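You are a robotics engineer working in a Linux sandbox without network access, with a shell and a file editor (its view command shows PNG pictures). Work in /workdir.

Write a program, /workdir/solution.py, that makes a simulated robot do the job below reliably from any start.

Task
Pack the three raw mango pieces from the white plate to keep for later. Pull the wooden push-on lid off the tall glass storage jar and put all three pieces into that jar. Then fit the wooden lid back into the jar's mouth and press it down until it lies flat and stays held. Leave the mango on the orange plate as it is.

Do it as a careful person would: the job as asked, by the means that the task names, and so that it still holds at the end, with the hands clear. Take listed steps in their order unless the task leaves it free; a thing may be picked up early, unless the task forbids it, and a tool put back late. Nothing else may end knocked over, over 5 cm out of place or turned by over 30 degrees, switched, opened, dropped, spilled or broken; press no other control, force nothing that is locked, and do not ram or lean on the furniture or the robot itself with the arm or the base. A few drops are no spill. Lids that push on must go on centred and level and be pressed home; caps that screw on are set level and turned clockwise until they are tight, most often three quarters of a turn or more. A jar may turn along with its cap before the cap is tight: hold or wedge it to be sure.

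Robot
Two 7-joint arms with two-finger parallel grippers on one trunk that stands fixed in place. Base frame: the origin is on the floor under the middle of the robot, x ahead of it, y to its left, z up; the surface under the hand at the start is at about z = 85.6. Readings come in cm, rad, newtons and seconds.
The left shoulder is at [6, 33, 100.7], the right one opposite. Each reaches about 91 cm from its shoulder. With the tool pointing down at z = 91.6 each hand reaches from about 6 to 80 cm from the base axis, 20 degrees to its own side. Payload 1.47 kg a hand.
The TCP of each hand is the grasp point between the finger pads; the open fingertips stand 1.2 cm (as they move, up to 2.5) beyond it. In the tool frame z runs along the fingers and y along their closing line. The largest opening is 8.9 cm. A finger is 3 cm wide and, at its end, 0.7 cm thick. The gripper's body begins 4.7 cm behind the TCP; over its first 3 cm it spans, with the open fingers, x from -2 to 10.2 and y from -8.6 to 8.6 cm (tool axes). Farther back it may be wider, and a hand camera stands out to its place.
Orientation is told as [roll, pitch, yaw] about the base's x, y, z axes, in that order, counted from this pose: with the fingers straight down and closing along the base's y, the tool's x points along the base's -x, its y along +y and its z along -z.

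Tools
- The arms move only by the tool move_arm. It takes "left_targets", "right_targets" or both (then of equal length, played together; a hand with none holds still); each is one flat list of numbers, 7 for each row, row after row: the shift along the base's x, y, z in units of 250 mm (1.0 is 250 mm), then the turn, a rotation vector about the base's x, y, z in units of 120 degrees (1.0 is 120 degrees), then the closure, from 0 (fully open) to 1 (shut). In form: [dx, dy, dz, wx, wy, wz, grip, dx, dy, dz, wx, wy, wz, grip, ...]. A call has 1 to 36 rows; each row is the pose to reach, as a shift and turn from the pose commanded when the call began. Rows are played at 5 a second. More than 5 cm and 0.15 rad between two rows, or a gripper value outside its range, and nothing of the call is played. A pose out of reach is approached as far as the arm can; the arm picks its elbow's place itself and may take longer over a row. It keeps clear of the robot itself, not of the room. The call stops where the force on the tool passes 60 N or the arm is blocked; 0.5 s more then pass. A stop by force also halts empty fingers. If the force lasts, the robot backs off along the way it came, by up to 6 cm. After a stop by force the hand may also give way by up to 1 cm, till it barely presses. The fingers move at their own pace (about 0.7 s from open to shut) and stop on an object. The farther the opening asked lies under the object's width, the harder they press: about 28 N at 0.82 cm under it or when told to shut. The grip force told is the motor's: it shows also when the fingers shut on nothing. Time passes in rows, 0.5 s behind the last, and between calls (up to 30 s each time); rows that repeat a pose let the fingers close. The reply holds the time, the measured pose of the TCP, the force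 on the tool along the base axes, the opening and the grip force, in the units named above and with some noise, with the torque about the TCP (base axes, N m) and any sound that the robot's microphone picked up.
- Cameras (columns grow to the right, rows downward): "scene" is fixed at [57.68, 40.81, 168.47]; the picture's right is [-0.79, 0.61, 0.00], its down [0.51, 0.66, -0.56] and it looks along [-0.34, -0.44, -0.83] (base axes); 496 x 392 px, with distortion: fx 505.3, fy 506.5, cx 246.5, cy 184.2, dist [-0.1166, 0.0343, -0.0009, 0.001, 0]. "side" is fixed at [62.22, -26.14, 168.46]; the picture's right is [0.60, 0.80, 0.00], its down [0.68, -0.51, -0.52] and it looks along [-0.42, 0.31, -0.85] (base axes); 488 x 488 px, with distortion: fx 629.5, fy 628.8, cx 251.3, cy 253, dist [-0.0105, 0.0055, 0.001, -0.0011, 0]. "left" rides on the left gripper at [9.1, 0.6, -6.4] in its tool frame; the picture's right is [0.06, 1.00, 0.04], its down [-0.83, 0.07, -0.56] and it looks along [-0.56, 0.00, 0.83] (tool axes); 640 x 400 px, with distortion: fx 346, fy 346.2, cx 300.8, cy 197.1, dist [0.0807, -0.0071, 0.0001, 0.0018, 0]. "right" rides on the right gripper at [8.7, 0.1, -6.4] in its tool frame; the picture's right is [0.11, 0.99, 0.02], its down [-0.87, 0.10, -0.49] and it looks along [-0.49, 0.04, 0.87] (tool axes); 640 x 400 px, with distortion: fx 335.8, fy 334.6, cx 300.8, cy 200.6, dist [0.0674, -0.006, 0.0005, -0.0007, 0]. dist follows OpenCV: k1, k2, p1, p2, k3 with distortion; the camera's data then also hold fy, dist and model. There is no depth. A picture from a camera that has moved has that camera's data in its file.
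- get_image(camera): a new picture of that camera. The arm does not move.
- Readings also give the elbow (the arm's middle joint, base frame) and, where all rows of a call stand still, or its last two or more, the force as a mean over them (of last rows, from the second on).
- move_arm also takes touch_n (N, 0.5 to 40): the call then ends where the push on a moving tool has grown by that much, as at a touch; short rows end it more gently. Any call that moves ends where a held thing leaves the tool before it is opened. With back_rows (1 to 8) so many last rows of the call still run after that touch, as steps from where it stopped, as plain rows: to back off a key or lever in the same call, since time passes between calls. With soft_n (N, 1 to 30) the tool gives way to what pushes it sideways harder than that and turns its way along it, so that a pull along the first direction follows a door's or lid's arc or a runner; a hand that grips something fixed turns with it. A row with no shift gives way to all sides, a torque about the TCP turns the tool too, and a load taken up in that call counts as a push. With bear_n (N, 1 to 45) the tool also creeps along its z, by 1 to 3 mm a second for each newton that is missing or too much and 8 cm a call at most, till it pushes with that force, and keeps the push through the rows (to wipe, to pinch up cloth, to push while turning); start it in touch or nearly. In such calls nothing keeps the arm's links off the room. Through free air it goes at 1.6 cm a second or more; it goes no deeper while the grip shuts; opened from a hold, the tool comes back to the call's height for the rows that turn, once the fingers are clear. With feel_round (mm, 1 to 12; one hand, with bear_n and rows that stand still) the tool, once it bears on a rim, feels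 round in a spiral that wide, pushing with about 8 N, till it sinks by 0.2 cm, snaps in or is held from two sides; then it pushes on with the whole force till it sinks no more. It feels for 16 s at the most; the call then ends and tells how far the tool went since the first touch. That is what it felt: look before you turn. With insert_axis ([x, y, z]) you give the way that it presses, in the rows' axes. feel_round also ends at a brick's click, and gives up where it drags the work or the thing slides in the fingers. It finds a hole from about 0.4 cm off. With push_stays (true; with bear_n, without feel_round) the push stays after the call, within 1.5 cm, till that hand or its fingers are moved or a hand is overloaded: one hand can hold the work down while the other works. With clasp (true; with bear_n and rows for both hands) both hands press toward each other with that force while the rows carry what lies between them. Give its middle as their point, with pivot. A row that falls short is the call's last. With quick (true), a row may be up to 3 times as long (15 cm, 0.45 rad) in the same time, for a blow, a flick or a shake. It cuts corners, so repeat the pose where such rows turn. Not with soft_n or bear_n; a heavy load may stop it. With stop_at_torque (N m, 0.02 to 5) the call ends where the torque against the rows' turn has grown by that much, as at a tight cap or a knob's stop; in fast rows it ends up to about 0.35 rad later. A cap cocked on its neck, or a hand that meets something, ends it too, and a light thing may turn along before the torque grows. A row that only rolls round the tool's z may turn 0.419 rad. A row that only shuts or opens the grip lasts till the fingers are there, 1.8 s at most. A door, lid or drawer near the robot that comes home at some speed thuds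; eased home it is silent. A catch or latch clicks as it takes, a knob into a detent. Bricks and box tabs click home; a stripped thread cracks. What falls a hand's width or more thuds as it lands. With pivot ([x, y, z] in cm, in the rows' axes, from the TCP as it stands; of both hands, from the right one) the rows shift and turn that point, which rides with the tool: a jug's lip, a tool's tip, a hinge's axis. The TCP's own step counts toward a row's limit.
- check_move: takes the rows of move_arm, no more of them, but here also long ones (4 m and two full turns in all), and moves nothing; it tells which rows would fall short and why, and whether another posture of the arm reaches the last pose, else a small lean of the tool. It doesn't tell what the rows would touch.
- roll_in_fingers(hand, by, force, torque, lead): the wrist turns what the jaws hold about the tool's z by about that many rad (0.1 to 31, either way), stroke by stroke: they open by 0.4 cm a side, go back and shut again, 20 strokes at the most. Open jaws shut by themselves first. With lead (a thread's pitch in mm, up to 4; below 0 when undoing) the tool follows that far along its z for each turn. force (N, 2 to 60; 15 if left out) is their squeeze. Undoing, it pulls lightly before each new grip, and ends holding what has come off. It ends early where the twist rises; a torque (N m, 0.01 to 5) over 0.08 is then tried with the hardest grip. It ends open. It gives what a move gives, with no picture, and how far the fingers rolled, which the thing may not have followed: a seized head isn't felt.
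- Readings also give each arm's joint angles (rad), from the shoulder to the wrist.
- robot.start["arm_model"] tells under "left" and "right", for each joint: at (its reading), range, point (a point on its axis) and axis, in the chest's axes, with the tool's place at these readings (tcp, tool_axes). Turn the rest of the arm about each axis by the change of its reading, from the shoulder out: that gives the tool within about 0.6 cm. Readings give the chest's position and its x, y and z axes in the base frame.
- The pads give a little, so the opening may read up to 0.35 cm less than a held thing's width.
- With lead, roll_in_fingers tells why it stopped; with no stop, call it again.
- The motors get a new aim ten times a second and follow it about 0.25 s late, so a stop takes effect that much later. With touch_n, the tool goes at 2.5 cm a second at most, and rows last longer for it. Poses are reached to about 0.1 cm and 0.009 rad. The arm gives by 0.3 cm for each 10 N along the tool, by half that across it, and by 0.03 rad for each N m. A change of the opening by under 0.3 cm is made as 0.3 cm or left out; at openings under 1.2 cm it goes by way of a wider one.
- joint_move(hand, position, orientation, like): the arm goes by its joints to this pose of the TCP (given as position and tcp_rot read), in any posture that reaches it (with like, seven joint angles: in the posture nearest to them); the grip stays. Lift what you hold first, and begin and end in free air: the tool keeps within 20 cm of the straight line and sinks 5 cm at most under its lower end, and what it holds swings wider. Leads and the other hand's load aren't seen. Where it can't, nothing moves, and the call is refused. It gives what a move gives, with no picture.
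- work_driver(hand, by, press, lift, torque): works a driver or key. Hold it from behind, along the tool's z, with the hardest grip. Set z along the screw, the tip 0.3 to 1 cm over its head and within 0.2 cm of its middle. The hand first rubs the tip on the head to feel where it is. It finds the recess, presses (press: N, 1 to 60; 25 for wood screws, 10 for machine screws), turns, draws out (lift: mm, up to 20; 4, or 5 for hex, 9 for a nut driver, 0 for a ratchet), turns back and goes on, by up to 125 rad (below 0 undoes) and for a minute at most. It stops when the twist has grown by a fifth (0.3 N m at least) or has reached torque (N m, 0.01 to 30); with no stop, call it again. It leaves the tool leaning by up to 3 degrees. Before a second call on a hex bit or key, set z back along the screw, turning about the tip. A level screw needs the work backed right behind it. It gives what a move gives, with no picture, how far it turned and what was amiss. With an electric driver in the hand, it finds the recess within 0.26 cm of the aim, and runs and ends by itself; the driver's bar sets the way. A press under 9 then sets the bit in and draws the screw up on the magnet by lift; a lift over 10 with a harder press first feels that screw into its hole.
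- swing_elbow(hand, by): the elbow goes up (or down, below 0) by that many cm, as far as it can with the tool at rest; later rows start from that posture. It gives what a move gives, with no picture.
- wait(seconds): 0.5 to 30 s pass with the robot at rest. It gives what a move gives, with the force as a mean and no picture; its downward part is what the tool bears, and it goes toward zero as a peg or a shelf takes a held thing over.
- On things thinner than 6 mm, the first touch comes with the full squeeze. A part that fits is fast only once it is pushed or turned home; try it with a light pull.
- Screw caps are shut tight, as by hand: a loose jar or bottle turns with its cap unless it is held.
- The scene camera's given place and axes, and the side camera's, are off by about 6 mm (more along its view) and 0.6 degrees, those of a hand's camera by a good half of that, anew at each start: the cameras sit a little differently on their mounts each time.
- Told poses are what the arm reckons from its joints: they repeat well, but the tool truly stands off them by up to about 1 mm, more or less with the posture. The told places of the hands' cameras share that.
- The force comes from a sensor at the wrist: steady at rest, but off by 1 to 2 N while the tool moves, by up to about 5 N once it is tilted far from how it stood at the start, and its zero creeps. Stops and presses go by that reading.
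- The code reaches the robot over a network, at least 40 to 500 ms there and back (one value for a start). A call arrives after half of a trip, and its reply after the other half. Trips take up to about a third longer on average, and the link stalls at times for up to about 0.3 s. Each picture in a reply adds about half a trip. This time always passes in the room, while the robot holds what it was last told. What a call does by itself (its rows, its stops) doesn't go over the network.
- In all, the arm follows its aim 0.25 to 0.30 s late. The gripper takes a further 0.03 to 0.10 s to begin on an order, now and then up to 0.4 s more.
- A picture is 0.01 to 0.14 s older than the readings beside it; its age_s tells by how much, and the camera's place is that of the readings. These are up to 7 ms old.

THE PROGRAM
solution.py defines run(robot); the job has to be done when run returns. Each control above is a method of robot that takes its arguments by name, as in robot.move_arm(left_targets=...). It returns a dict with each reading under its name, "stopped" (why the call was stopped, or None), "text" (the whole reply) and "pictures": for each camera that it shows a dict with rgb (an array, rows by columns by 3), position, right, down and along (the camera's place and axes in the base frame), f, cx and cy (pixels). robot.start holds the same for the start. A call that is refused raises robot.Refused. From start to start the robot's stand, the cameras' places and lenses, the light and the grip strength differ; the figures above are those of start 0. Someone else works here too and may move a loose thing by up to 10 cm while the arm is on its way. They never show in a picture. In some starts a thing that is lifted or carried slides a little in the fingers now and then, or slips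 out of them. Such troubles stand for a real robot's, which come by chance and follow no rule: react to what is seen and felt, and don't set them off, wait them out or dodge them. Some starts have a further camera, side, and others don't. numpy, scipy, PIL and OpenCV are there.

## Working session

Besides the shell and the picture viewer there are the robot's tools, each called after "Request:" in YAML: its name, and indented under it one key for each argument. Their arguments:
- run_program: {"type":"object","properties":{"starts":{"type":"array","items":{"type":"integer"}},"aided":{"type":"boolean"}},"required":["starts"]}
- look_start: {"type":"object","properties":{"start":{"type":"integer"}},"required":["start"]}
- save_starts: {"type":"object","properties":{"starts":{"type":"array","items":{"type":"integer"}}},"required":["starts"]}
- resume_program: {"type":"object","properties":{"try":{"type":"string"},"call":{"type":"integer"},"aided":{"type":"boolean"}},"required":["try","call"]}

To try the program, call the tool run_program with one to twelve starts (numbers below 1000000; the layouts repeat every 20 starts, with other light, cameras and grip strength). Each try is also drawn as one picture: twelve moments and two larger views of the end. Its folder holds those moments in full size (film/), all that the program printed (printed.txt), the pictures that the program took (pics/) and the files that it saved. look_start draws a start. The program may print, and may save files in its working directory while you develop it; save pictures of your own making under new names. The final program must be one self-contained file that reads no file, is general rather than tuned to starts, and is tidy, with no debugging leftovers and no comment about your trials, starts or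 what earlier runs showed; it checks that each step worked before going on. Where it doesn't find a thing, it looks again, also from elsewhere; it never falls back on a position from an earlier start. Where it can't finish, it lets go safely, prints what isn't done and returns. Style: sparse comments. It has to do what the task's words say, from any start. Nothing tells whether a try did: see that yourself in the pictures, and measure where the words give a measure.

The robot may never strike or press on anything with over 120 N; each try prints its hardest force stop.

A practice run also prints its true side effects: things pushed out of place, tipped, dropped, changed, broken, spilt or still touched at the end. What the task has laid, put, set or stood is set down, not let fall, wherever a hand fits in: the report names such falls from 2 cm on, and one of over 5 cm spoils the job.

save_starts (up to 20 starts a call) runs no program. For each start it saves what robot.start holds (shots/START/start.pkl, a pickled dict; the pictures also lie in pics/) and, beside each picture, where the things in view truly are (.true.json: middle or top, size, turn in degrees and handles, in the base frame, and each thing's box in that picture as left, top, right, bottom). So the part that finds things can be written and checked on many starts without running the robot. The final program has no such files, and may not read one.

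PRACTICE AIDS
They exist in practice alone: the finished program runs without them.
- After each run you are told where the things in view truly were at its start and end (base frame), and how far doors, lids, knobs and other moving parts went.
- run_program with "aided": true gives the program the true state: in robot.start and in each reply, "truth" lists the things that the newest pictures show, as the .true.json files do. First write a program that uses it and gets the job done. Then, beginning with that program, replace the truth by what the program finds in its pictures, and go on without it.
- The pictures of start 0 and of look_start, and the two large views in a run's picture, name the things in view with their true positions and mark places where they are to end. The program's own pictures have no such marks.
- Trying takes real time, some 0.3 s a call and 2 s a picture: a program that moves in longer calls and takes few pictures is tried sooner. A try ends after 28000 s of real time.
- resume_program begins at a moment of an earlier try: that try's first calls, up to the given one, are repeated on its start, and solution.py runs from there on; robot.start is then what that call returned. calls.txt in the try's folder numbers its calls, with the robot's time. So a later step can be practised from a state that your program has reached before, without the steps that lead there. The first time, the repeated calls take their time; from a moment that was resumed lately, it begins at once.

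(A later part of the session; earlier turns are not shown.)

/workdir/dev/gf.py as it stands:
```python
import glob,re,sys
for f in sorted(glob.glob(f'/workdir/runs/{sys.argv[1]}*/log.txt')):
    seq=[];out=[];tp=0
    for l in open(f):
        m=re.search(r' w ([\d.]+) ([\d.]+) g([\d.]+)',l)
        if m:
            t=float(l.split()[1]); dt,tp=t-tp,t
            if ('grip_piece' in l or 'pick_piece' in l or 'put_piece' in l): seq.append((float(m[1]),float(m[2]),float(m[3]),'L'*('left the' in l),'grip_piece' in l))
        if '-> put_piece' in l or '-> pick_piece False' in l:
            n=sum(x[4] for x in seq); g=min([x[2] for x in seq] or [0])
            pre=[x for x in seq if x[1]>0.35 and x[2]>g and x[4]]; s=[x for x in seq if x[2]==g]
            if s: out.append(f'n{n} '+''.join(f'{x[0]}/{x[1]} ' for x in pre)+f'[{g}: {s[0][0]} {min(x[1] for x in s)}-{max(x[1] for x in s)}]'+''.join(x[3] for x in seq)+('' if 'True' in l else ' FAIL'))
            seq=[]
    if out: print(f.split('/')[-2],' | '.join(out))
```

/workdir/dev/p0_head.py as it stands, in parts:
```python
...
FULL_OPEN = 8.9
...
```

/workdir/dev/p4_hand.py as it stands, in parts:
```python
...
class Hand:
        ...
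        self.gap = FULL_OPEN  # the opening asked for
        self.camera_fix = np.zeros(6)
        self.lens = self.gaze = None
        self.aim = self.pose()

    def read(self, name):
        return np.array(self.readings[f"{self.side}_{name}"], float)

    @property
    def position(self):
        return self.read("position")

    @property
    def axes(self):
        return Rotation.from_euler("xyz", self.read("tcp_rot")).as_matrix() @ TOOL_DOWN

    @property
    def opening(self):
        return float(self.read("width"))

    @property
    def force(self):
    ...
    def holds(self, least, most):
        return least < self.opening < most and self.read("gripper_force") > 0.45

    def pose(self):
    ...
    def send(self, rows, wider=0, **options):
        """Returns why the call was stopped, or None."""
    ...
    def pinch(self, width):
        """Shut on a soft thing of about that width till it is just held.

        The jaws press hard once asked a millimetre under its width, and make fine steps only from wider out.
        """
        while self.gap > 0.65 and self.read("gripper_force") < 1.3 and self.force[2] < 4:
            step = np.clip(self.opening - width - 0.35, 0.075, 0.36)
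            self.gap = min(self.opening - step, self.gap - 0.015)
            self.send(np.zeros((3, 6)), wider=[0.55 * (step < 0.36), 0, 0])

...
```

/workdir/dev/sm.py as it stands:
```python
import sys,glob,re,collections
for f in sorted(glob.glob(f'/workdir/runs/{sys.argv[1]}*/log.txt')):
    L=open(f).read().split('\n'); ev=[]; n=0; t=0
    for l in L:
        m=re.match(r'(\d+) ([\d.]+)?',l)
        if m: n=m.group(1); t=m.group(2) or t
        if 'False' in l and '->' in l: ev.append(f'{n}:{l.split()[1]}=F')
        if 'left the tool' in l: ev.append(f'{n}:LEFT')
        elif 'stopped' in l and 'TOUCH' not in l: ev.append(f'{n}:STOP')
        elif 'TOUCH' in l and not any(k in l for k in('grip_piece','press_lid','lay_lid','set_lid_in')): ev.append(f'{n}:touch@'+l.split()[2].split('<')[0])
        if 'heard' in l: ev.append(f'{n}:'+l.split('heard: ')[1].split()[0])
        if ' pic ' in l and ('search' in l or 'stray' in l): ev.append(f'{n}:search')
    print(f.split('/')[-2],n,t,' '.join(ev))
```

Request:
run_program:
  starts: [28,44,47,16]
  aided: true

```text
start 28: the program ran to its end; ended at 285 s after 137 calls; force stops 0; side effects: none; picture: runs/031_start28/film.png
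truly, at the start (base frame, cm): glass storage jar middle [36.6, 2.6, 90.8], turned -85.0 degrees; raw mango piece middle [34.2, -17.6, 86.4], turned -103.0 degrees; raw mango piece middle [35.5, -25.1, 86.2], turned -103.0 degrees; raw mango piece middle [28.9, -22.5, 86.2], turned -103.0 degrees; lid middle [36.6, 2.6, 96.8], turned -85.0 degrees; raw mango piece middle [51.4, 14.5, 86.9], turned 90.0 degrees; raw mango piece middle [52.5, 12.4, 86.9], turned 106.0 degrees; raw mango piece middle [50.5, 13.4, 86.1], turned -75.0 degrees; raw mango piece middle [53.2, 10.4, 86.7], turned -155.0 degrees; raw mango piece middle [50.4, 15.4, 86.2], turned 110.0 degrees; raw mango piece middle [51.9, 10.9, 86.1], turned -125.0 degrees; raw mango piece middle [51.6, 13.9, 86.0], turned -71.0 degrees; raw mango piece middle [52.6, 16.0, 86.7], turned -20.0 degrees; raw mango piece middle [51.7, 15.3, 86.0], turned 175.0 degrees; raw mango piece middle [54.0, 14.5, 86.8], turned 3.0 degrees; raw mango piece middle [50.8, 17.5, 86.0], turned 60.0 degrees
truly, at the end (base frame, cm): glass storage jar middle [36.6, 2.7, 90.8], turned -85.0 degrees; raw mango piece middle [38.9, 1.8, 86.0], turned -63.0 degrees; raw mango piece middle [35.7, 5.4, 85.9], turned 112.0 degrees; raw mango piece middle [37.2, 1.3, 86.1], turned -130.0 degrees; lid middle [36.6, 2.7, 96.8], turned -86.0 degrees; side plate middle [33.3, -21.5, 86.1], turned -103.0 degrees; raw mango piece middle [51.4, 14.5, 86.9], turned 90.0 degrees; raw mango piece middle [50.5, 13.4, 86.1], turned -75.0 degrees; raw mango piece middle [50.4, 15.4, 86.2], turned 110.0 degrees; raw mango piece middle [52.5, 12.4, 86.9], turned 106.0 degrees; raw mango piece middle [50.8, 17.5, 86.0], turned 60.0 degrees;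 raw mango piece middle [51.6, 13.9, 86.0], turned -71.0 degrees; raw mango piece middle [51.9, 10.9, 86.1], turned -125.0 degrees; raw mango piece middle [52.6, 16.0, 86.7], turned -20.0 degrees; raw mango piece middle [53.2, 10.4, 86.7], turned -155.0 degrees; raw mango piece middle [52.7, 12.7, 85.9], turned -128.0 degrees
The mango is packed and the lid is home.

start 44: the program ran to its end; ended at 288 s after 140 calls; force stops 0; side effects: none; picture: runs/031_start44/film.png
truly, at the start (base frame, cm): glass storage jar middle [40.4, 6.9, 90.9], turned -83.0 degrees; raw mango piece middle [38.1, -14.2, 86.5], turned -92.0 degrees; raw mango piece middle [40.8, -21.4, 86.4], turned -92.0 degrees; raw mango piece middle [33.8, -20.1, 86.4], turned -92.0 degrees; lid middle [40.4, 6.9, 96.9], turned -83.0 degrees; side plate middle [37.9, -18.2, 86.2], turned -92.0 degrees; pickle jar lid middle [58.8, -21.1, 94.7], turned -98.0 degrees; raw mango piece middle [54.4, 18.9, 87.0], turned 92.0 degrees; pickle jar middle [58.8, -21.1, 90.1], turned -98.0 degrees; raw mango piece middle [53.5, 19.8, 86.3], turned 112.0 degrees; raw mango piece middle [53.6, 17.8, 86.2], turned -73.0 degrees; raw mango piece middle [55.6, 16.8, 87.0], turned 108.0 degrees; raw mango piece middle [53.8, 21.8, 86.2], turned 62.0 degrees; teaspoon middle [53.5, -10.2, 85.9], turned -28.0 degrees; raw mango piece middle [55.6, 20.4, 86.8], turned -18.0 degrees; raw mango piece middle [54.7, 18.2, 86.1], turned -69.0 degrees
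truly, at the end (base frame, cm): glass storage jar middle [40.4, 6.9, 90.9], turned -83.0 degrees; raw mango piece middle [40.6, 7.0, 86.4], turned -81.0 degrees; raw mango piece middle [37.6, 7.9, 86.2], turned -85.0 degrees; raw mango piece middle [37.8, 5.6, 86.4], turned -148.0 degrees; lid middle [40.4, 6.9, 96.9], turned -88.0 degrees; side plate middle [37.9, -18.2, 86.2], turned -92.0 degrees; raw mango piece middle [54.4, 18.9, 87.0], turned 92.0 degrees; raw mango piece middle [53.5, 19.8, 86.3], turned 112.0 degrees; raw mango piece middle [53.6, 17.8, 86.2], turned -73.0 degrees; raw mango piece middle [55.6, 16.8, 87.0], turned 108.0 degrees; raw mango piece middle [53.8, 21.8, 86.2], turned 62.0 degrees; raw mango piece middle [54.7, 18.2, 86.1], turned -69.0 degrees; raw mango piece middle [54.8, 19.7, 86.2], turned 177.0 degrees; raw mango piece middle [55.1, 15.3, 86.2], turned -123.0 degrees; raw mango piece middle [55.6, 20.4, 86.8], turned -18.0 degrees; raw mango piece middle [56.4, 14.8, 86.8], turned -153.0 degrees
truly, parts that move: kitchen scale tare button slides from 0 (shut) to 2 (open) mm: -0 at the start, -0 to -0 on the way, -0 at the end
The mango is packed and the lid is home.

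start 47: the program ran to its end; ended at 277 s after 138 calls; force stops 0; side effects: none; picture: runs/031_start47/film.png
truly, at the start (base frame, cm): glass storage jar middle [39.5, -0.9, 91.5], turned -103.0 degrees; raw mango piece middle [37.2, -19.1, 87.1], turned -79.0 degrees; raw mango piece middle [41.5, -25.5, 86.9], turned -79.0 degrees; raw mango piece middle [34.5, -25.8, 87.0], turned -79.0 degrees; lid middle [39.5, -0.9, 97.5], turned -103.0 degrees; pickle jar lid middle [55.3, -32.0, 95.3], turned -56.0 degrees; side plate middle [38.0, -23.1, 86.8], turned -79.0 degrees; raw mango piece middle [56.3, 7.3, 86.8], turned -81.0 degrees; raw mango piece middle [57.2, 8.2, 87.6], turned 84.0 degrees; raw mango piece middle [56.4, 9.3, 86.9], turned 104.0 degrees; raw mango piece middle [58.1, 6.0, 87.6], turned 100.0 degrees; raw mango piece middle [57.3, 4.6, 86.8], turned -131.0 degrees; raw mango piece middle [57.4, 7.6, 86.7], turned -77.0 degrees; raw mango piece middle [58.6, 4.0, 87.4], turned -161.0 degrees; raw mango piece middle [57.0, 11.3, 86.7], turned 54.0 degrees; raw mango piece middle [57.7, 9.0, 86.7], turned 169.0 degrees
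truly, at the end (base frame, cm): glass storage jar middle [39.4, -0.8, 91.5], turned -104.0 degrees; raw mango piece middle [39.6, -2.6, 87.0], turned -70.0 degrees; raw mango piece middle [40.1, -0.3, 86.8], turned -75.0 degrees; raw mango piece middle [37.4, -0.3, 86.8], turned -87.0 degrees; lid middle [39.4, -0.8, 97.5], turned -104.0 degrees; side plate middle [38.0, -23.1, 86.8], turned -79.0 degrees; raw mango piece middle [56.4, 9.3, 86.9], turned 104.0 degrees; raw mango piece middle [57.2, 8.2, 87.6], turned 84.0 degrees; raw mango piece middle [56.3, 7.3, 86.8], turned -81.0 degrees; raw mango piece middle [57.0, 11.3, 86.7], turned 54.0 degrees; raw mango piece middle [58.1, 6.0, 87.6], turned 100.0 degrees; raw mango piece middle [57.4, 7.6, 86.7], turned -77.0 degrees; raw mango piece middle [57.7, 9.0, 86.7], turned 169.0 degrees; raw mango piece middle [57.3, 4.6, 86.8], turned -131.0 degrees; raw mango piece middle [58.6, 9.7, 87.4], turned -26.0 degrees; raw mango piece middle [58.3, 10.9, 86.7], turned 116.0 degrees
truly, parts that move: kitchen scale tare button slides from 0 (shut) to 2 (open) mm: -0 at the start, -0 to -0 on the way, -0 at the end
The mango is packed and the lid is home.

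start 16: the program ran to its end; ended at 242 s after 139 calls; force stops 0; side effects: none; picture: runs/031_start16/film.png
truly, at the start (base frame, cm): glass storage jar middle [53.1, 8.5, 92.0], turned -98.0 degrees; raw mango piece middle [49.4, -11.6, 87.6], turned -84.0 degrees; raw mango piece middle [53.1, -18.3, 87.5], turned -84.0 degrees; raw mango piece middle [46.0, -18.0, 87.5], turned -84.0 degrees; lid middle [53.1, 8.5, 98.0], turned -98.0 degrees; side plate middle [49.8, -15.6, 87.3], turned -84.0 degrees
truly, at the end (base frame, cm): glass storage jar middle [53.2, 8.5, 92.0], turned -97.0 degrees; raw mango piece middle [53.6, 8.3, 87.5], turned -67.0 degrees; raw mango piece middle [50.7, 9.3, 87.2], turned 135.0 degrees; raw mango piece middle [50.9, 7.1, 87.2], turned 138.0 degrees; lid middle [53.2, 8.5, 98.0], turned -99.0 degrees; side plate middle [49.8, -15.6, 87.3], turned -84.0 degrees; raw mango piece middle [68.5, 17.5, 87.4], turned -79.0 degrees; raw mango piece middle [69.4, 18.5, 88.1], turned 86.0 degrees; raw mango piece middle [68.5, 19.5, 87.4], turned 106.0 degrees; pickle jar lid middle [71.6, -21.3, 95.9], turned -88.0 degrees; raw mango piece middle [70.4, 16.3, 88.1], turned 103.0 degrees; raw mango piece middle [69.1, 21.5, 87.3], turned 56.0 degrees; raw mango piece middle [69.6, 17.8, 87.2], turned -75.0 degrees; raw mango piece middle [69.7, 14.8, 87.3], turned -129.0 degrees; raw mango piece middle [69.8, 19.2, 87.3], turned 171.0 degrees; raw mango piece middle [70.7, 19.9, 87.9], turned -24.0 degrees
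The mango is packed and the lid is home.
```

```bash
cd /workdir/dev; python3 gf.py 031; python3 sm.py 031
```

```text
031_start16 n14 [0.97: 1.01 2.0-2.7] | n11 [1.11: 1.19 1.2-2.1] | n9 1.23/0.8 [1.15: 1.19 1.6-2.4]
031_start28 n14 [0.94: 0.99 2.1-3.3] | n8 [1.18: 1.22 1.2-1.9] | n11 1.22/0.4 [1.15: 1.15 0.8-1.5]
031_start44 n14 [0.97: 1.01 0.9-1.7] | n12 1.15/1.1 [1.08: 1.15 1.6-2.5] | n10 1.19/0.9 [1.11: 1.15 1.7-2.4]
031_start47 n14 [0.97: 1.04 3.4-3.8] | n11 1.2/1.0 [1.13: 1.2 1.9-2.4] | n9 [1.18: 1.25 1.4-2.0]
031_start16 139 241.6 25:pop 131:snap 132:LEFT
031_start28 137 285.1 27:pop 124:snap
031_start44 140 287.6 27:pop 133:snap
031_start47 138 276.4 27:pop 131:snap
```

```bash
cd /workdir/dev; cat p1_view.py p2_lid.py
```

```text
# ---------------------------------------------------------------- cameras

class View:
    """One picture with its camera model; fix is a correction (shift, turn) in camera axes."""

    def __init__(self, picture, fix=np.zeros(6)):
        self.rgb = np.asarray(picture["rgb"], np.float32)
        self.height, self.width = self.rgb.shape[:2]
        axes = np.array([picture["right"], picture["down"], picture["along"]], float).T
        self.position = np.array(picture["position"], float) + axes @ fix[:3]
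        self.axes = axes @ Rotation.from_rotvec(fix[3:]).as_matrix()
        self.focal = np.array([picture["f"], picture.get("fy", picture["f"])], float)
        self.centre = np.array([picture["cx"], picture["cy"]], float)
        self.dist = np.array(picture.get("dist", np.zeros(5)), float)
        self.hidden = np.zeros((self.height, self.width), np.uint8)

    def distort(self, xy):
        k1, k2, p1, p2, k3 = self.dist
        x, y = xy[..., 0], xy[..., 1]
        r2 = np.minimum(x * x + y * y, 3.0)
        gain = 1 + r2 * (k1 + r2 * (k2 + r2 * k3))
        return np.stack([x * gain + 2 * p1 * x * y + p2 * (r2 + 2 * x * x),
                         y * gain + 2 * p2 * x * y + p1 * (r2 + 2 * y * y)], -1)

    def project(self, points):
        local = (points - self.position) @ self.axes
        xy = np.clip(local[..., :2] / np.maximum(local[..., 2:], 1e-3), -5, 5)
        return self.distort(xy) * self.focal + self.centre

    def rays(self, pixels):
        seen = (np.asarray(pixels, float) - self.centre) / self.focal
        xy = seen.copy()
        for _ in range(12):
            xy += 0.9 * (seen - self.distort(xy))
        return unit(np.concatenate([xy, np.ones_like(xy[..., :1])], -1)) @ self.axes.T

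    def shows(self, pixels, margin=2):
        limit = np.array([self.width, self.height]) - 1 - margin
        inside = ((pixels >= margin) & (pixels <= limit)).all(-1)
        index = np.clip(pixels, 0, limit).astype(int)
        return inside & (self.hidden[index[..., 1], index[..., 0]] == 0)

    def hide(self, points):
        if ((points - self.position) @ self.axes[:, 2]).min() > 0.5:
            cv2.fillConvexPoly(self.hidden, cv2.convexHull(self.project(points).astype(np.int32)), 1)

    def hide_fingers(self, tcp, axes, opening):
        tip = tip_length(opening)
        profile = [(-0.15, tip + 0.1), (0.9, tip + 0.1), (1.4, tip - 2), (-0.15, tip - 5.5), (1.6, tip - 5.5)]
        knuckle = [(0, tip - 3.5), (2.2, tip - 3.5), (4, tip - 5.5), (0, tip - 5.5)]
        for side in (-1, 1):
            for part in (profile, knuckle):
                corners = [(x, side * (opening / 2 + y), z) for y, z in part for x in (-1.7, 1.7)]
                self.hide(tcp + np.array(corners) @ axes.T)

    def colours(self, blur):
        """Brightness, redness and yellowness; the last two are zero on grey."""
        rgb = cv2.GaussianBlur(self.rgb, (0, 0), blur)
        logs = np.log(rgb + 6)
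        bright = rgb.mean(2)
        red, yellow = logs[..., 0] - logs[..., 1], logs[..., 1] - logs[..., 2]
        grey = (abs(red) < 0.16) & (abs(yellow) < 0.24)
        # The colour cast varies with brightness and fades where the picture is overexposed.
        steps = [70, 110, 150, 180, 205, 220, 232, 240, 246, 251, 256]
        bands = [grey & (bright >= low) & (bright < high) for low, high in zip(steps, steps[1:])]
        casts = [[np.median(c[band]) for c in (bright, red, yellow)] for band in bands if band.sum() > 1200]
        levels, red_cast, yellow_cast = np.array([cast for cast in casts if cast[0] < 255] + [[255, 0, 0]]).T
        return bright, red - np.interp(bright, levels, red_cast), yellow - np.interp(bright, levels, yellow_cast)


def sample(image, pixels):
    return ndimage.map_coordinates(image, [pixels[..., 1], pixels[..., 0]], order=1, mode="nearest")


def steepest_rise(image, pixels, normals, span):
    """Along each normal: the pixel where the image rises fastest, and the size of that step."""
    steps = np.arange(-span - 2, span + 2.01, 0.25)
    lines = sample(image, pixels[:, None] + steps[:, None] * normals[:, None])
    slope = ndimage.gaussian_filter1d(lines, 3, axis=1, order=1)
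    best = slope[:, 8:-8].argmax(1) + 8
    rows = np.arange(len(pixels))
    return pixels + steps[best, None] * normals, lines[rows, best + 8] - lines[rows, best - 8]


def finger_outline(opening):
    """Points on both fingers' outlines, the outline's direction there, and the finger's side."""
    points, tangents, sides = [], [], []
    for side in (-1, 1):
        for edge in FINGER_EDGES:
            a, b = (np.array(edge) + [0, opening / 2, 0]) * [1, side, 1]
            count = 4 + int(6 * np.linalg.norm(b - a))
            points += list(np.linspace(a, b, count))
            tangents += [side * unit(b - a)] * count
            sides += [side] * count
    return np.array(points), np.array(tangents), np.array(sides)


def calibrate(picture, tcp, axes, opening):
    """Correct a hand camera's pose by its open fingers. Returns the fix and the share that fits."""
    points, tangents, sides = finger_outline(opening)
    points, tangents = tcp + points @ axes.T, tangents @ axes.T
    view = View(picture)
    grey = cv2.GaussianBlur(view.rgb.max(2), (0, 0), 0.7)
    pixels = view.project(points)
    normals = unit(view.project(points + 0.01 * tangents) - pixels)[:, ::-1] * [-1, 1]

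    found = pixels.copy()
    light = np.clip(grey, 20, 100)
    shifts = np.mgrid[-50:51:2, -50:51:2].reshape(2, -1).T
    for side in (-1, 1):
        own = sides == side
        moved = pixels[own] + shifts[:, None]
        inner = np.maximum(sample(light, moved - 4 * normals[own]), sample(light, moved - 9 * normals[own]))
        contrast = (sample(light, moved + 4 * normals[own]) - inner) * view.shows(moved)
        found[own] += shifts[contrast.sum(1).argmax()]

    def misfit(fix):
        return ((View(picture, fix).project(points) - found) * normals).sum(1)

    spread = np.array([0.2, 0.2, 0.5, 0.002, 0.002, 0.003])
    fix, good = np.zeros(6), view.shows(found)
    for span in (7, 4, 3, 3):
        fix = least_squares(lambda f: np.r_[misfit(f)[good], 0.5 * f / spread], fix,
                            loss="soft_l1", f_scale=0.5, x_scale=spread).x
        found, step = steepest_rise(grey, View(picture, fix).project(points), normals, span)
        good = view.shows(found, 4) & (step > 20)
    return fix, (good & (abs(misfit(fix)) < 1)).sum() / max(view.shows(found, 4).sum(), 60)


# ---------------------------------------------------------------- the lid

# Side of the wooden disc with its rounded edge: (depth under the top, radius less the full one).
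LID_PROFILE = np.array([(0, -0.4), (0.03, -0.25), (0.12, -0.12), (0.25, -0.03),
                        (0.4, 0), (0.8, 0), (1.2, 0), (LID_DISC, -0.02)])


def woodiness(view):
    bright, red, yellow = view.colours(0.8)
    tint = np.clip(yellow + np.clip(red, -0.1, 0.2), 0, 0.7)
    return tint * np.clip((0.5 - red) / 0.2, 0, 1) * np.clip((bright - 25) / 25, 0, 1)


def lid_misfit(origins, rays, lid):
    """How far each ray passes outside the lid, in about pixels."""
    turn = swing(lid.lean)
    origins, rays = (origins - lid.top) @ turn, rays @ turn
    reach = -(LID_PROFILE[:, 0] + origins[:, 2:]) / np.minimum(rays[:, 2:], -0.02)
    offset = origins[:, None, :2] + reach[..., None] * rays[:, None, :2]
    distance = np.linalg.norm(offset, axis=2) + 1e-9
    outward = (offset * rays[:, None, :2]).sum(2) / distance
    slant = abs(rays[:, 2:]) / np.hypot(outward, rays[:, 2:])
    gap = ((distance - lid.radius - LID_PROFILE[:, 1]) * slant).min(1)
    return 330 * gap / np.linalg.norm(origins, axis=1)


def lid_edges(view, wood, lid, span):
    """Rays to the wood's edge near where the lid should show, and how much of it is in view."""
    circles = np.vstack([ring(-depth * UP, lid.radius + less, 60) for depth, less in LID_PROFILE])
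    outline = view.project(lid.top + circles @ swing(lid.lean).T)
    hull = cv2.convexHull(outline.astype(np.float32))[:, 0].astype(float)
    hull = np.vstack([hull, hull[:1]])
    length = np.r_[0, np.linalg.norm(np.diff(hull, axis=0), axis=1).cumsum()]
    places = np.linspace(0, length[-1], 100, endpoint=False)
    pixels = np.c_[np.interp(places, length, hull[:, 0]), np.interp(places, length, hull[:, 1])]
    inward = unit(np.roll(pixels, -1, 0) - np.roll(pixels, 1, 0) + 1e-9)[:, ::-1] * [-1, 1]
    usable = view.shows(pixels, 4)
    if unit(view.position - lid.top)[2] < 0.5:
        # Seen from low down, the plug shows under the disc.
        usable &= inward[:, 1] > -0.4
    found, step = steepest_rise(wood, pixels, inward, span)
    return view.rays(found[usable & (step > 0.06)]), usable.sum()


def fit_lid(views, guess, spans, free_radius=False, free_lean=False):
    """Fit the lid's outline in the views; its share tells how much of the outline fits."""
    def varied(change):
        return Lid(guess.top + change[:3], guess.radius + free_radius * change[3] / 5,
                   guess.lean + free_lean * 10 * at(change[4:], 0))

    woods = [woodiness(view) for view in views]
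    change = np.zeros(6)
    for span in spans:
        edges = [lid_edges(view, wood, varied(change), span) for view, wood in zip(views, woods)]
        rays = np.vstack([e[0] for e in edges])
        origins = np.vstack([np.tile(view.position, (len(e[0]), 1)) for view, e in zip(views, edges)])
        if len(rays) < 20:
            return guess._replace(share=0.0)
        change = least_squares(lambda c: np.r_[softened(lid_misfit(origins, rays, varied(c)), span / 4), c[3:]],
                               change, max_nfev=25).x
    lid = varied(change)
    close = abs(lid_misfit(origins, rays, lid)) < 1.8
    return lid._replace(share=close.sum() / max(sum(e[1] for e in edges), 55 * len(views)))


def lid_candidates(view, radius, may_lean=False):
    """Wood-coloured discs of the lid's shape, each with its brightness against the picture's."""
    wood = woodiness(view)
    bright = view.rgb.mean(2)
    compass = ring(np.zeros(3), 1, 48)[:, :2]
    result = []
    for level in (0.2, 0.36):
        mask = cv2.morphologyEx((wood > level).astype(np.uint8), cv2.MORPH_CLOSE, np.ones((3, 3)))
        depth = cv2.distanceTransform(np.pad(mask, 1), cv2.DIST_L2, 5)[1:-1, 1:-1].copy()
        for _ in range(8):
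            _, size, _, seed = cv2.minMaxLoc(depth)
            if size < 10:
                break
            cv2.circle(depth, seed, int(1.5 * size), 0, -1)
            if any(np.linalg.norm(view.project(lid.top) - seed) < size for lid, _ in result):
                continue
            lines = np.array(seed) + np.arange(0, 3 * size)[:, None] * compass[:, None]
            lengths = (sample(mask.astype(np.float32), lines) < 0.5).argmax(1)
            border = lines[np.arange(len(lines)), lengths]
            usable = (lengths > 0) & view.shows(border)
            if usable.sum() < 20:
                continue
            rays = view.rays(border[usable])
            origins = np.tile(view.position, (len(rays), 1))
            spread = np.percentile(np.linalg.norm(rays - view.rays(seed), axis=1), 60)
            rough = least_squares(lambda top: softened(lid_misfit(origins, rays, Lid(top, radius)), 2),
                                  view.position + view.rays(seed) * radius / spread + 0.7 * UP, max_nfev=25)
            if np.median(abs(rough.fun)) > 2.2:
                continue
            lid = fit_lid([view], Lid(rough.x, radius), (8, 5, 3), free_lean=may_lean)
            if lid.share > 0.65:
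                patch = sample(bright, np.array(seed) + 0.6 * size * compass)
                result.append((lid, np.median(patch) / np.percentile(bright, 75)))
    return sorted(result, key=lambda candidate: -candidate[1])
```

```bash
cd /workdir/dev; sed -n '1,126p;147,220p' p3_plate.py
```

```text
# ---------------------------------------------------------------- the counter and the plate

CELL = 0.25


def floor_grid(middle, half_size, z, cell=CELL):
    steps = np.arange(-half_size, half_size, cell)
    x, y = np.meshgrid(middle[0] + steps, middle[1] + steps, indexing="ij")
    return np.stack([x, y, np.full_like(x, z)], -1)


def from_above(view, grid, blur):
    """The view's colour channels laid out on a level grid, and where the grid is in sight."""
    pixels = view.project(grid).astype(np.float32)
    maps = [cv2.remap(channel, pixels[..., 0], pixels[..., 1], cv2.INTER_LINEAR, borderMode=cv2.BORDER_REPLICATE)
            for channel in view.colours(blur)]
    return (*maps, view.shows(pixels))


def average(image, kernel):
    return cv2.filter2D(image.astype(np.float32), -1, kernel.astype(np.float32), borderType=cv2.BORDER_CONSTANT)


def find_plate(view, near, counter_z):
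    """The best round, white, plate-sized rim. Returns its middle and a score up to 1."""
    grid = floor_grid(near, 48, counter_z + 1.9)
    bright, red, yellow, seen = from_above(view, grid, 0.8)
    gx, gy = np.gradient(cv2.GaussianBlur(np.log(bright + 10), (0, 0), 0.7))
    weight = seen / (gx * gx + gy * gy + 0.012 ** 2)
    white = seen & (abs(red) < 0.13) & (abs(yellow) < 0.17) & (bright > 0.75 * np.median(view.rgb))

    dx, dy = np.mgrid[-48:49, -48:49] * CELL
    distance, angle = np.hypot(dx, dy), np.arctan2(dy, dx)
    score = np.zeros_like(bright)
    for radius in PLATE_RADIUS * np.array([0.93, 0.96, 0.99, 1.02, 1.05]):
        rim = np.exp(-0.5 * ((distance - radius) / 0.18) ** 2)
        rim /= rim.sum()
        along = (average((gx * gx - gy * gy) * weight, rim * np.cos(2 * angle))
                 + average(2 * gx * gy * weight, rim * np.sin(2 * angle)))
        score = np.maximum(score, along / np.maximum(average(seen, rim), 0.6))
    disc = distance < 0.85 * PLATE_RADIUS
    score *= average(white, disc) > 0.7 * average(seen, disc) + 1
    best = np.unravel_index(score.argmax(), score.shape)
    return at(grid[best], counter_z), float(score[best])


def round_kernel(size):
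    return cv2.getStructuringElement(cv2.MORPH_ELLIPSE, (size, size))


def free_counter(views, plate):
    """A grid round the plate and each point's distance from all that isn't bare counter."""
    grid = floor_grid(plate, 45, plate[2])
    from_plate = np.linalg.norm(grid - plate, axis=2)
    bare = np.zeros(from_plate.shape, bool)
    for view in views:
        bright, red, yellow, seen = from_above(view, grid, 1.0)
        smooth = np.log(cv2.medianBlur(bright.astype(np.uint8), 5) + 10.0)
        edges = np.hypot(*np.gradient(smooth)) > 0.045
        bare |= seen & ~edges & (abs(red) < 0.18) & (abs(yellow) < 0.2) & (bright > 0.42 * np.median(view.rgb))
    bare &= from_plate > PLATE_RADIUS + 0.5
    clearance = CELL * cv2.distanceTransform(np.pad(bare, 1).astype(np.uint8), cv2.DIST_L2, 5)[1:-1, 1:-1]
    regions, _ = ndimage.label(clearance > 1.2)
    beside_plate = np.isin(regions, regions[(from_plate < PLATE_RADIUS + 3) & (regions > 0)])
    return grid, clearance * beside_plate


def measure_pieces(points, camera, may_split=True):
    """The piece that covers these points of the ground, or two if they touch."""
    directions = ring(np.zeros(3), 1, 72)[:36]
    spans = points @ directions.T
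    middle = at((spans.max(0) + spans.min(0)) @ directions / len(directions), points[0, 2])
    # Seen at a slant, a piece's height stretches its outline.
    sight = middle - camera
    widths = np.ptp(spans, axis=0) - 0.7 * abs(directions @ sight / sight[2])
    if widths.max() < 2.9:
        across = ndimage.gaussian_filter1d(widths, 2, mode="wrap").argmin()
        return [Piece(middle, azimuth_of(directions[across]) + 90, widths[across], widths.max())]
    if not may_split:
        return []
    half = (points - middle) @ directions[widths.argmax()] > 0
    return measure_pieces(points[half], camera, False) + measure_pieces(points[~half], camera, False)


def find_pieces(view, near, counter_z):
    """Pale green blobs of a mango piece's size on a grey or white ground, away from anything orange."""
    cell = 0.1
    grid = floor_grid(near, 24, counter_z + 1.1, cell)
    bright, red, yellow, seen = from_above(view, grid, 1.0)
    seen &= bright > 22
    coloured = seen & ((abs(red) > 0.2) | (yellow > 0.3) & (red > 0.09))
    levels = np.where(seen, np.clip(100 + 400 * yellow, 0, 255), 100).astype(np.uint8)
    tint = (levels - cv2.medianBlur(levels, 51).astype(np.float32)) / 400 * (seen & (red < 0.1))
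    # Weighted by brightness, lit flesh, shaded flesh and skin stand out about equally.
    even = tint * (bright + 20) / 170
    orange = ndimage.binary_opening(seen & (bright > 40) & (red > 0.42), round_kernel(5))
    from_orange = cell * cv2.distanceTransform((~orange).astype(np.uint8), cv2.DIST_L2, 5)

    faint = ndimage.binary_opening(cv2.GaussianBlur(even, (0, 0), 1) > 0.035, round_kernel(3))
    blobs, _ = ndimage.label(ndimage.binary_dilation(faint, round_kernel(5)))
    pieces = []
    for label, box in enumerate(ndimage.find_objects(blobs), 1):
        blob = blobs[box] == label
        if tint[box][blob].max() < 0.13:
            continue
        level = np.median(even[box][blob & faint[box]])
        solid = ndimage.binary_fill_holes(blob & (even[box] > 0.7 * level - 0.015))
        parts, count = ndimage.label(ndimage.binary_opening(solid, round_kernel(3)))
        for own in (parts == part for part in range(1, count + 1)):
            if not 0.8 < own.sum() * cell ** 2 < 9 or from_orange[box][own].min() < 2.5:
                continue
            around = ring(at(np.argwhere(own).mean(0) + [box[0].start, box[1].start], 0), 2.2 / cell, 36)[:, 1::-1]
            plain_ground = sample(coloured * 1.0, around).mean() < 0.35 and sample(seen * 1.0, around).mean() > 0.55
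            green = tint[box][own].mean() > 0.07 and red[box][own].mean() < np.median(sample(red, around)) - 0.006
            if plain_ground and green:
                pieces += measure_pieces(grid[box][own], view.position)
    return pieces


def ground_height(points, plate):
    """Height of the plate's floor, of its sloping rim or of the counter under the points."""
    radius = np.linalg.norm((points - plate)[..., :2], axis=-1) / PLATE_RADIUS
    return plate[2] + np.interp(radius, [0.68, 1, 1.03, 1.05], [0.65, 2, 2, 0])
```

```bash
cd /workdir/dev; python3 - <<'EOF'
s=open('p4_hand.py').read()
s=s.replace('''        return least < self.opening < most and self.read("gripper_force") > 0.45
''','''        if not least < self.opening < most or self.gap >= FULL_OPEN:
            return False
        if self.squeeze < 0.5:
            # A light pinch is close to the reading's noise, so it is read twice.
            self.send(np.zeros((1, 6)))
        return self.squeeze >= 0.5
''')
s=s.replace('''    @property
    def force(self):''','''    @property
    def squeeze(self):
        return float(self.read("gripper_force"))

    @property
    def force(self):''')
s=s.replace('self.read("gripper_force") < 1.3','self.squeeze < 1.5')
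open('p4_hand.py','w').write(s)
EOF
cat build.sh sm.py x_drop.py; ./build.sh dbg
```

```text
#!/bin/bash
cd /workdir/dev; cat p[0-9]_*.py > ../solution.py
[ "$1" = dbg ] && cat debug.py >> ../solution.py
[ -n "$2" ] && cat $2 >> ../solution.py
python3 -c "import ast;ast.parse(open('/workdir/solution.py').read())"; wc -l ../solution.py
import sys,glob,re,collections
for f in sorted(glob.glob(f'/workdir/runs/{sys.argv[1]}*/log.txt')):
    L=open(f).read().split('\n'); ev=[]; n=0; t=0
    for l in L:
        m=re.match(r'(\d+) ([\d.]+)?',l)
        if m: n=m.group(1); t=m.group(2) or t
        if 'False' in l and '->' in l: ev.append(f'{n}:{l.split()[1]}=F')
        if 'left the tool' in l: ev.append(f'{n}:LEFT')
        elif 'stopped' in l and 'TOUCH' not in l: ev.append(f'{n}:STOP')
        elif 'TOUCH' in l and not any(k in l for k in('grip_piece','press_lid','lay_lid','set_lid_in')): ev.append(f'{n}:touch@'+l.split()[2].split('<')[0])
        if 'heard' in l: ev.append(f'{n}:'+l.split('heard: ')[1].split()[0])
        if ' pic ' in l and ('search' in l or 'stray' in l): ev.append(f'{n}:search')
    print(f.split('/')[-2],n,t,' '.join(ev))

# ---- experiment: let things go on the way
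_reach=Hand.reach; _plan={}
def _dropping(self,position,yaw,**o):
    who=_sys._getframe(1).f_code.co_name; j=_job[0]
    if not _plan:
        rng=np.random.default_rng(int(abs(np.sum(self.robot.start['pictures']['right']['position']))*1e4))
        _plan.update(open=rng.uniform(*OPEN) if OPEN else None,close=rng.uniform(*CLOSE) if CLOSE else None,piece=rng.uniform(*PIECE) if PIECE else None,n=rng.integers(3)); report(_plan)
    key=None
    if who=='carry_lid_over': key='close' if apart(position,j.jar)<1 else 'open'
    if who=='put_piece_in' and j.packed==_plan['n']: key='piece'
    if key and _plan[key] is not None:
        d=_plan[key]; _plan[key]=None
        far=position if key=='open' else self.position
        _reach(self,at(j.jar+min(d,apart(far,j.jar))*unit(at(far-j.jar,0)),position[2]),yaw)
        c=self.gap; self.set_opening(min(self.opening+1,FULL_OPEN)); print('    DROPPED',key,d); self.set_opening(c)
    return _reach(self,position,yaw,**o)
def report(*a): print(*a)
Hand.reach=_dropping
_run2=run
def run(robot):
    _plan.clear(); _run2(robot)
1205 ../solution.py
```

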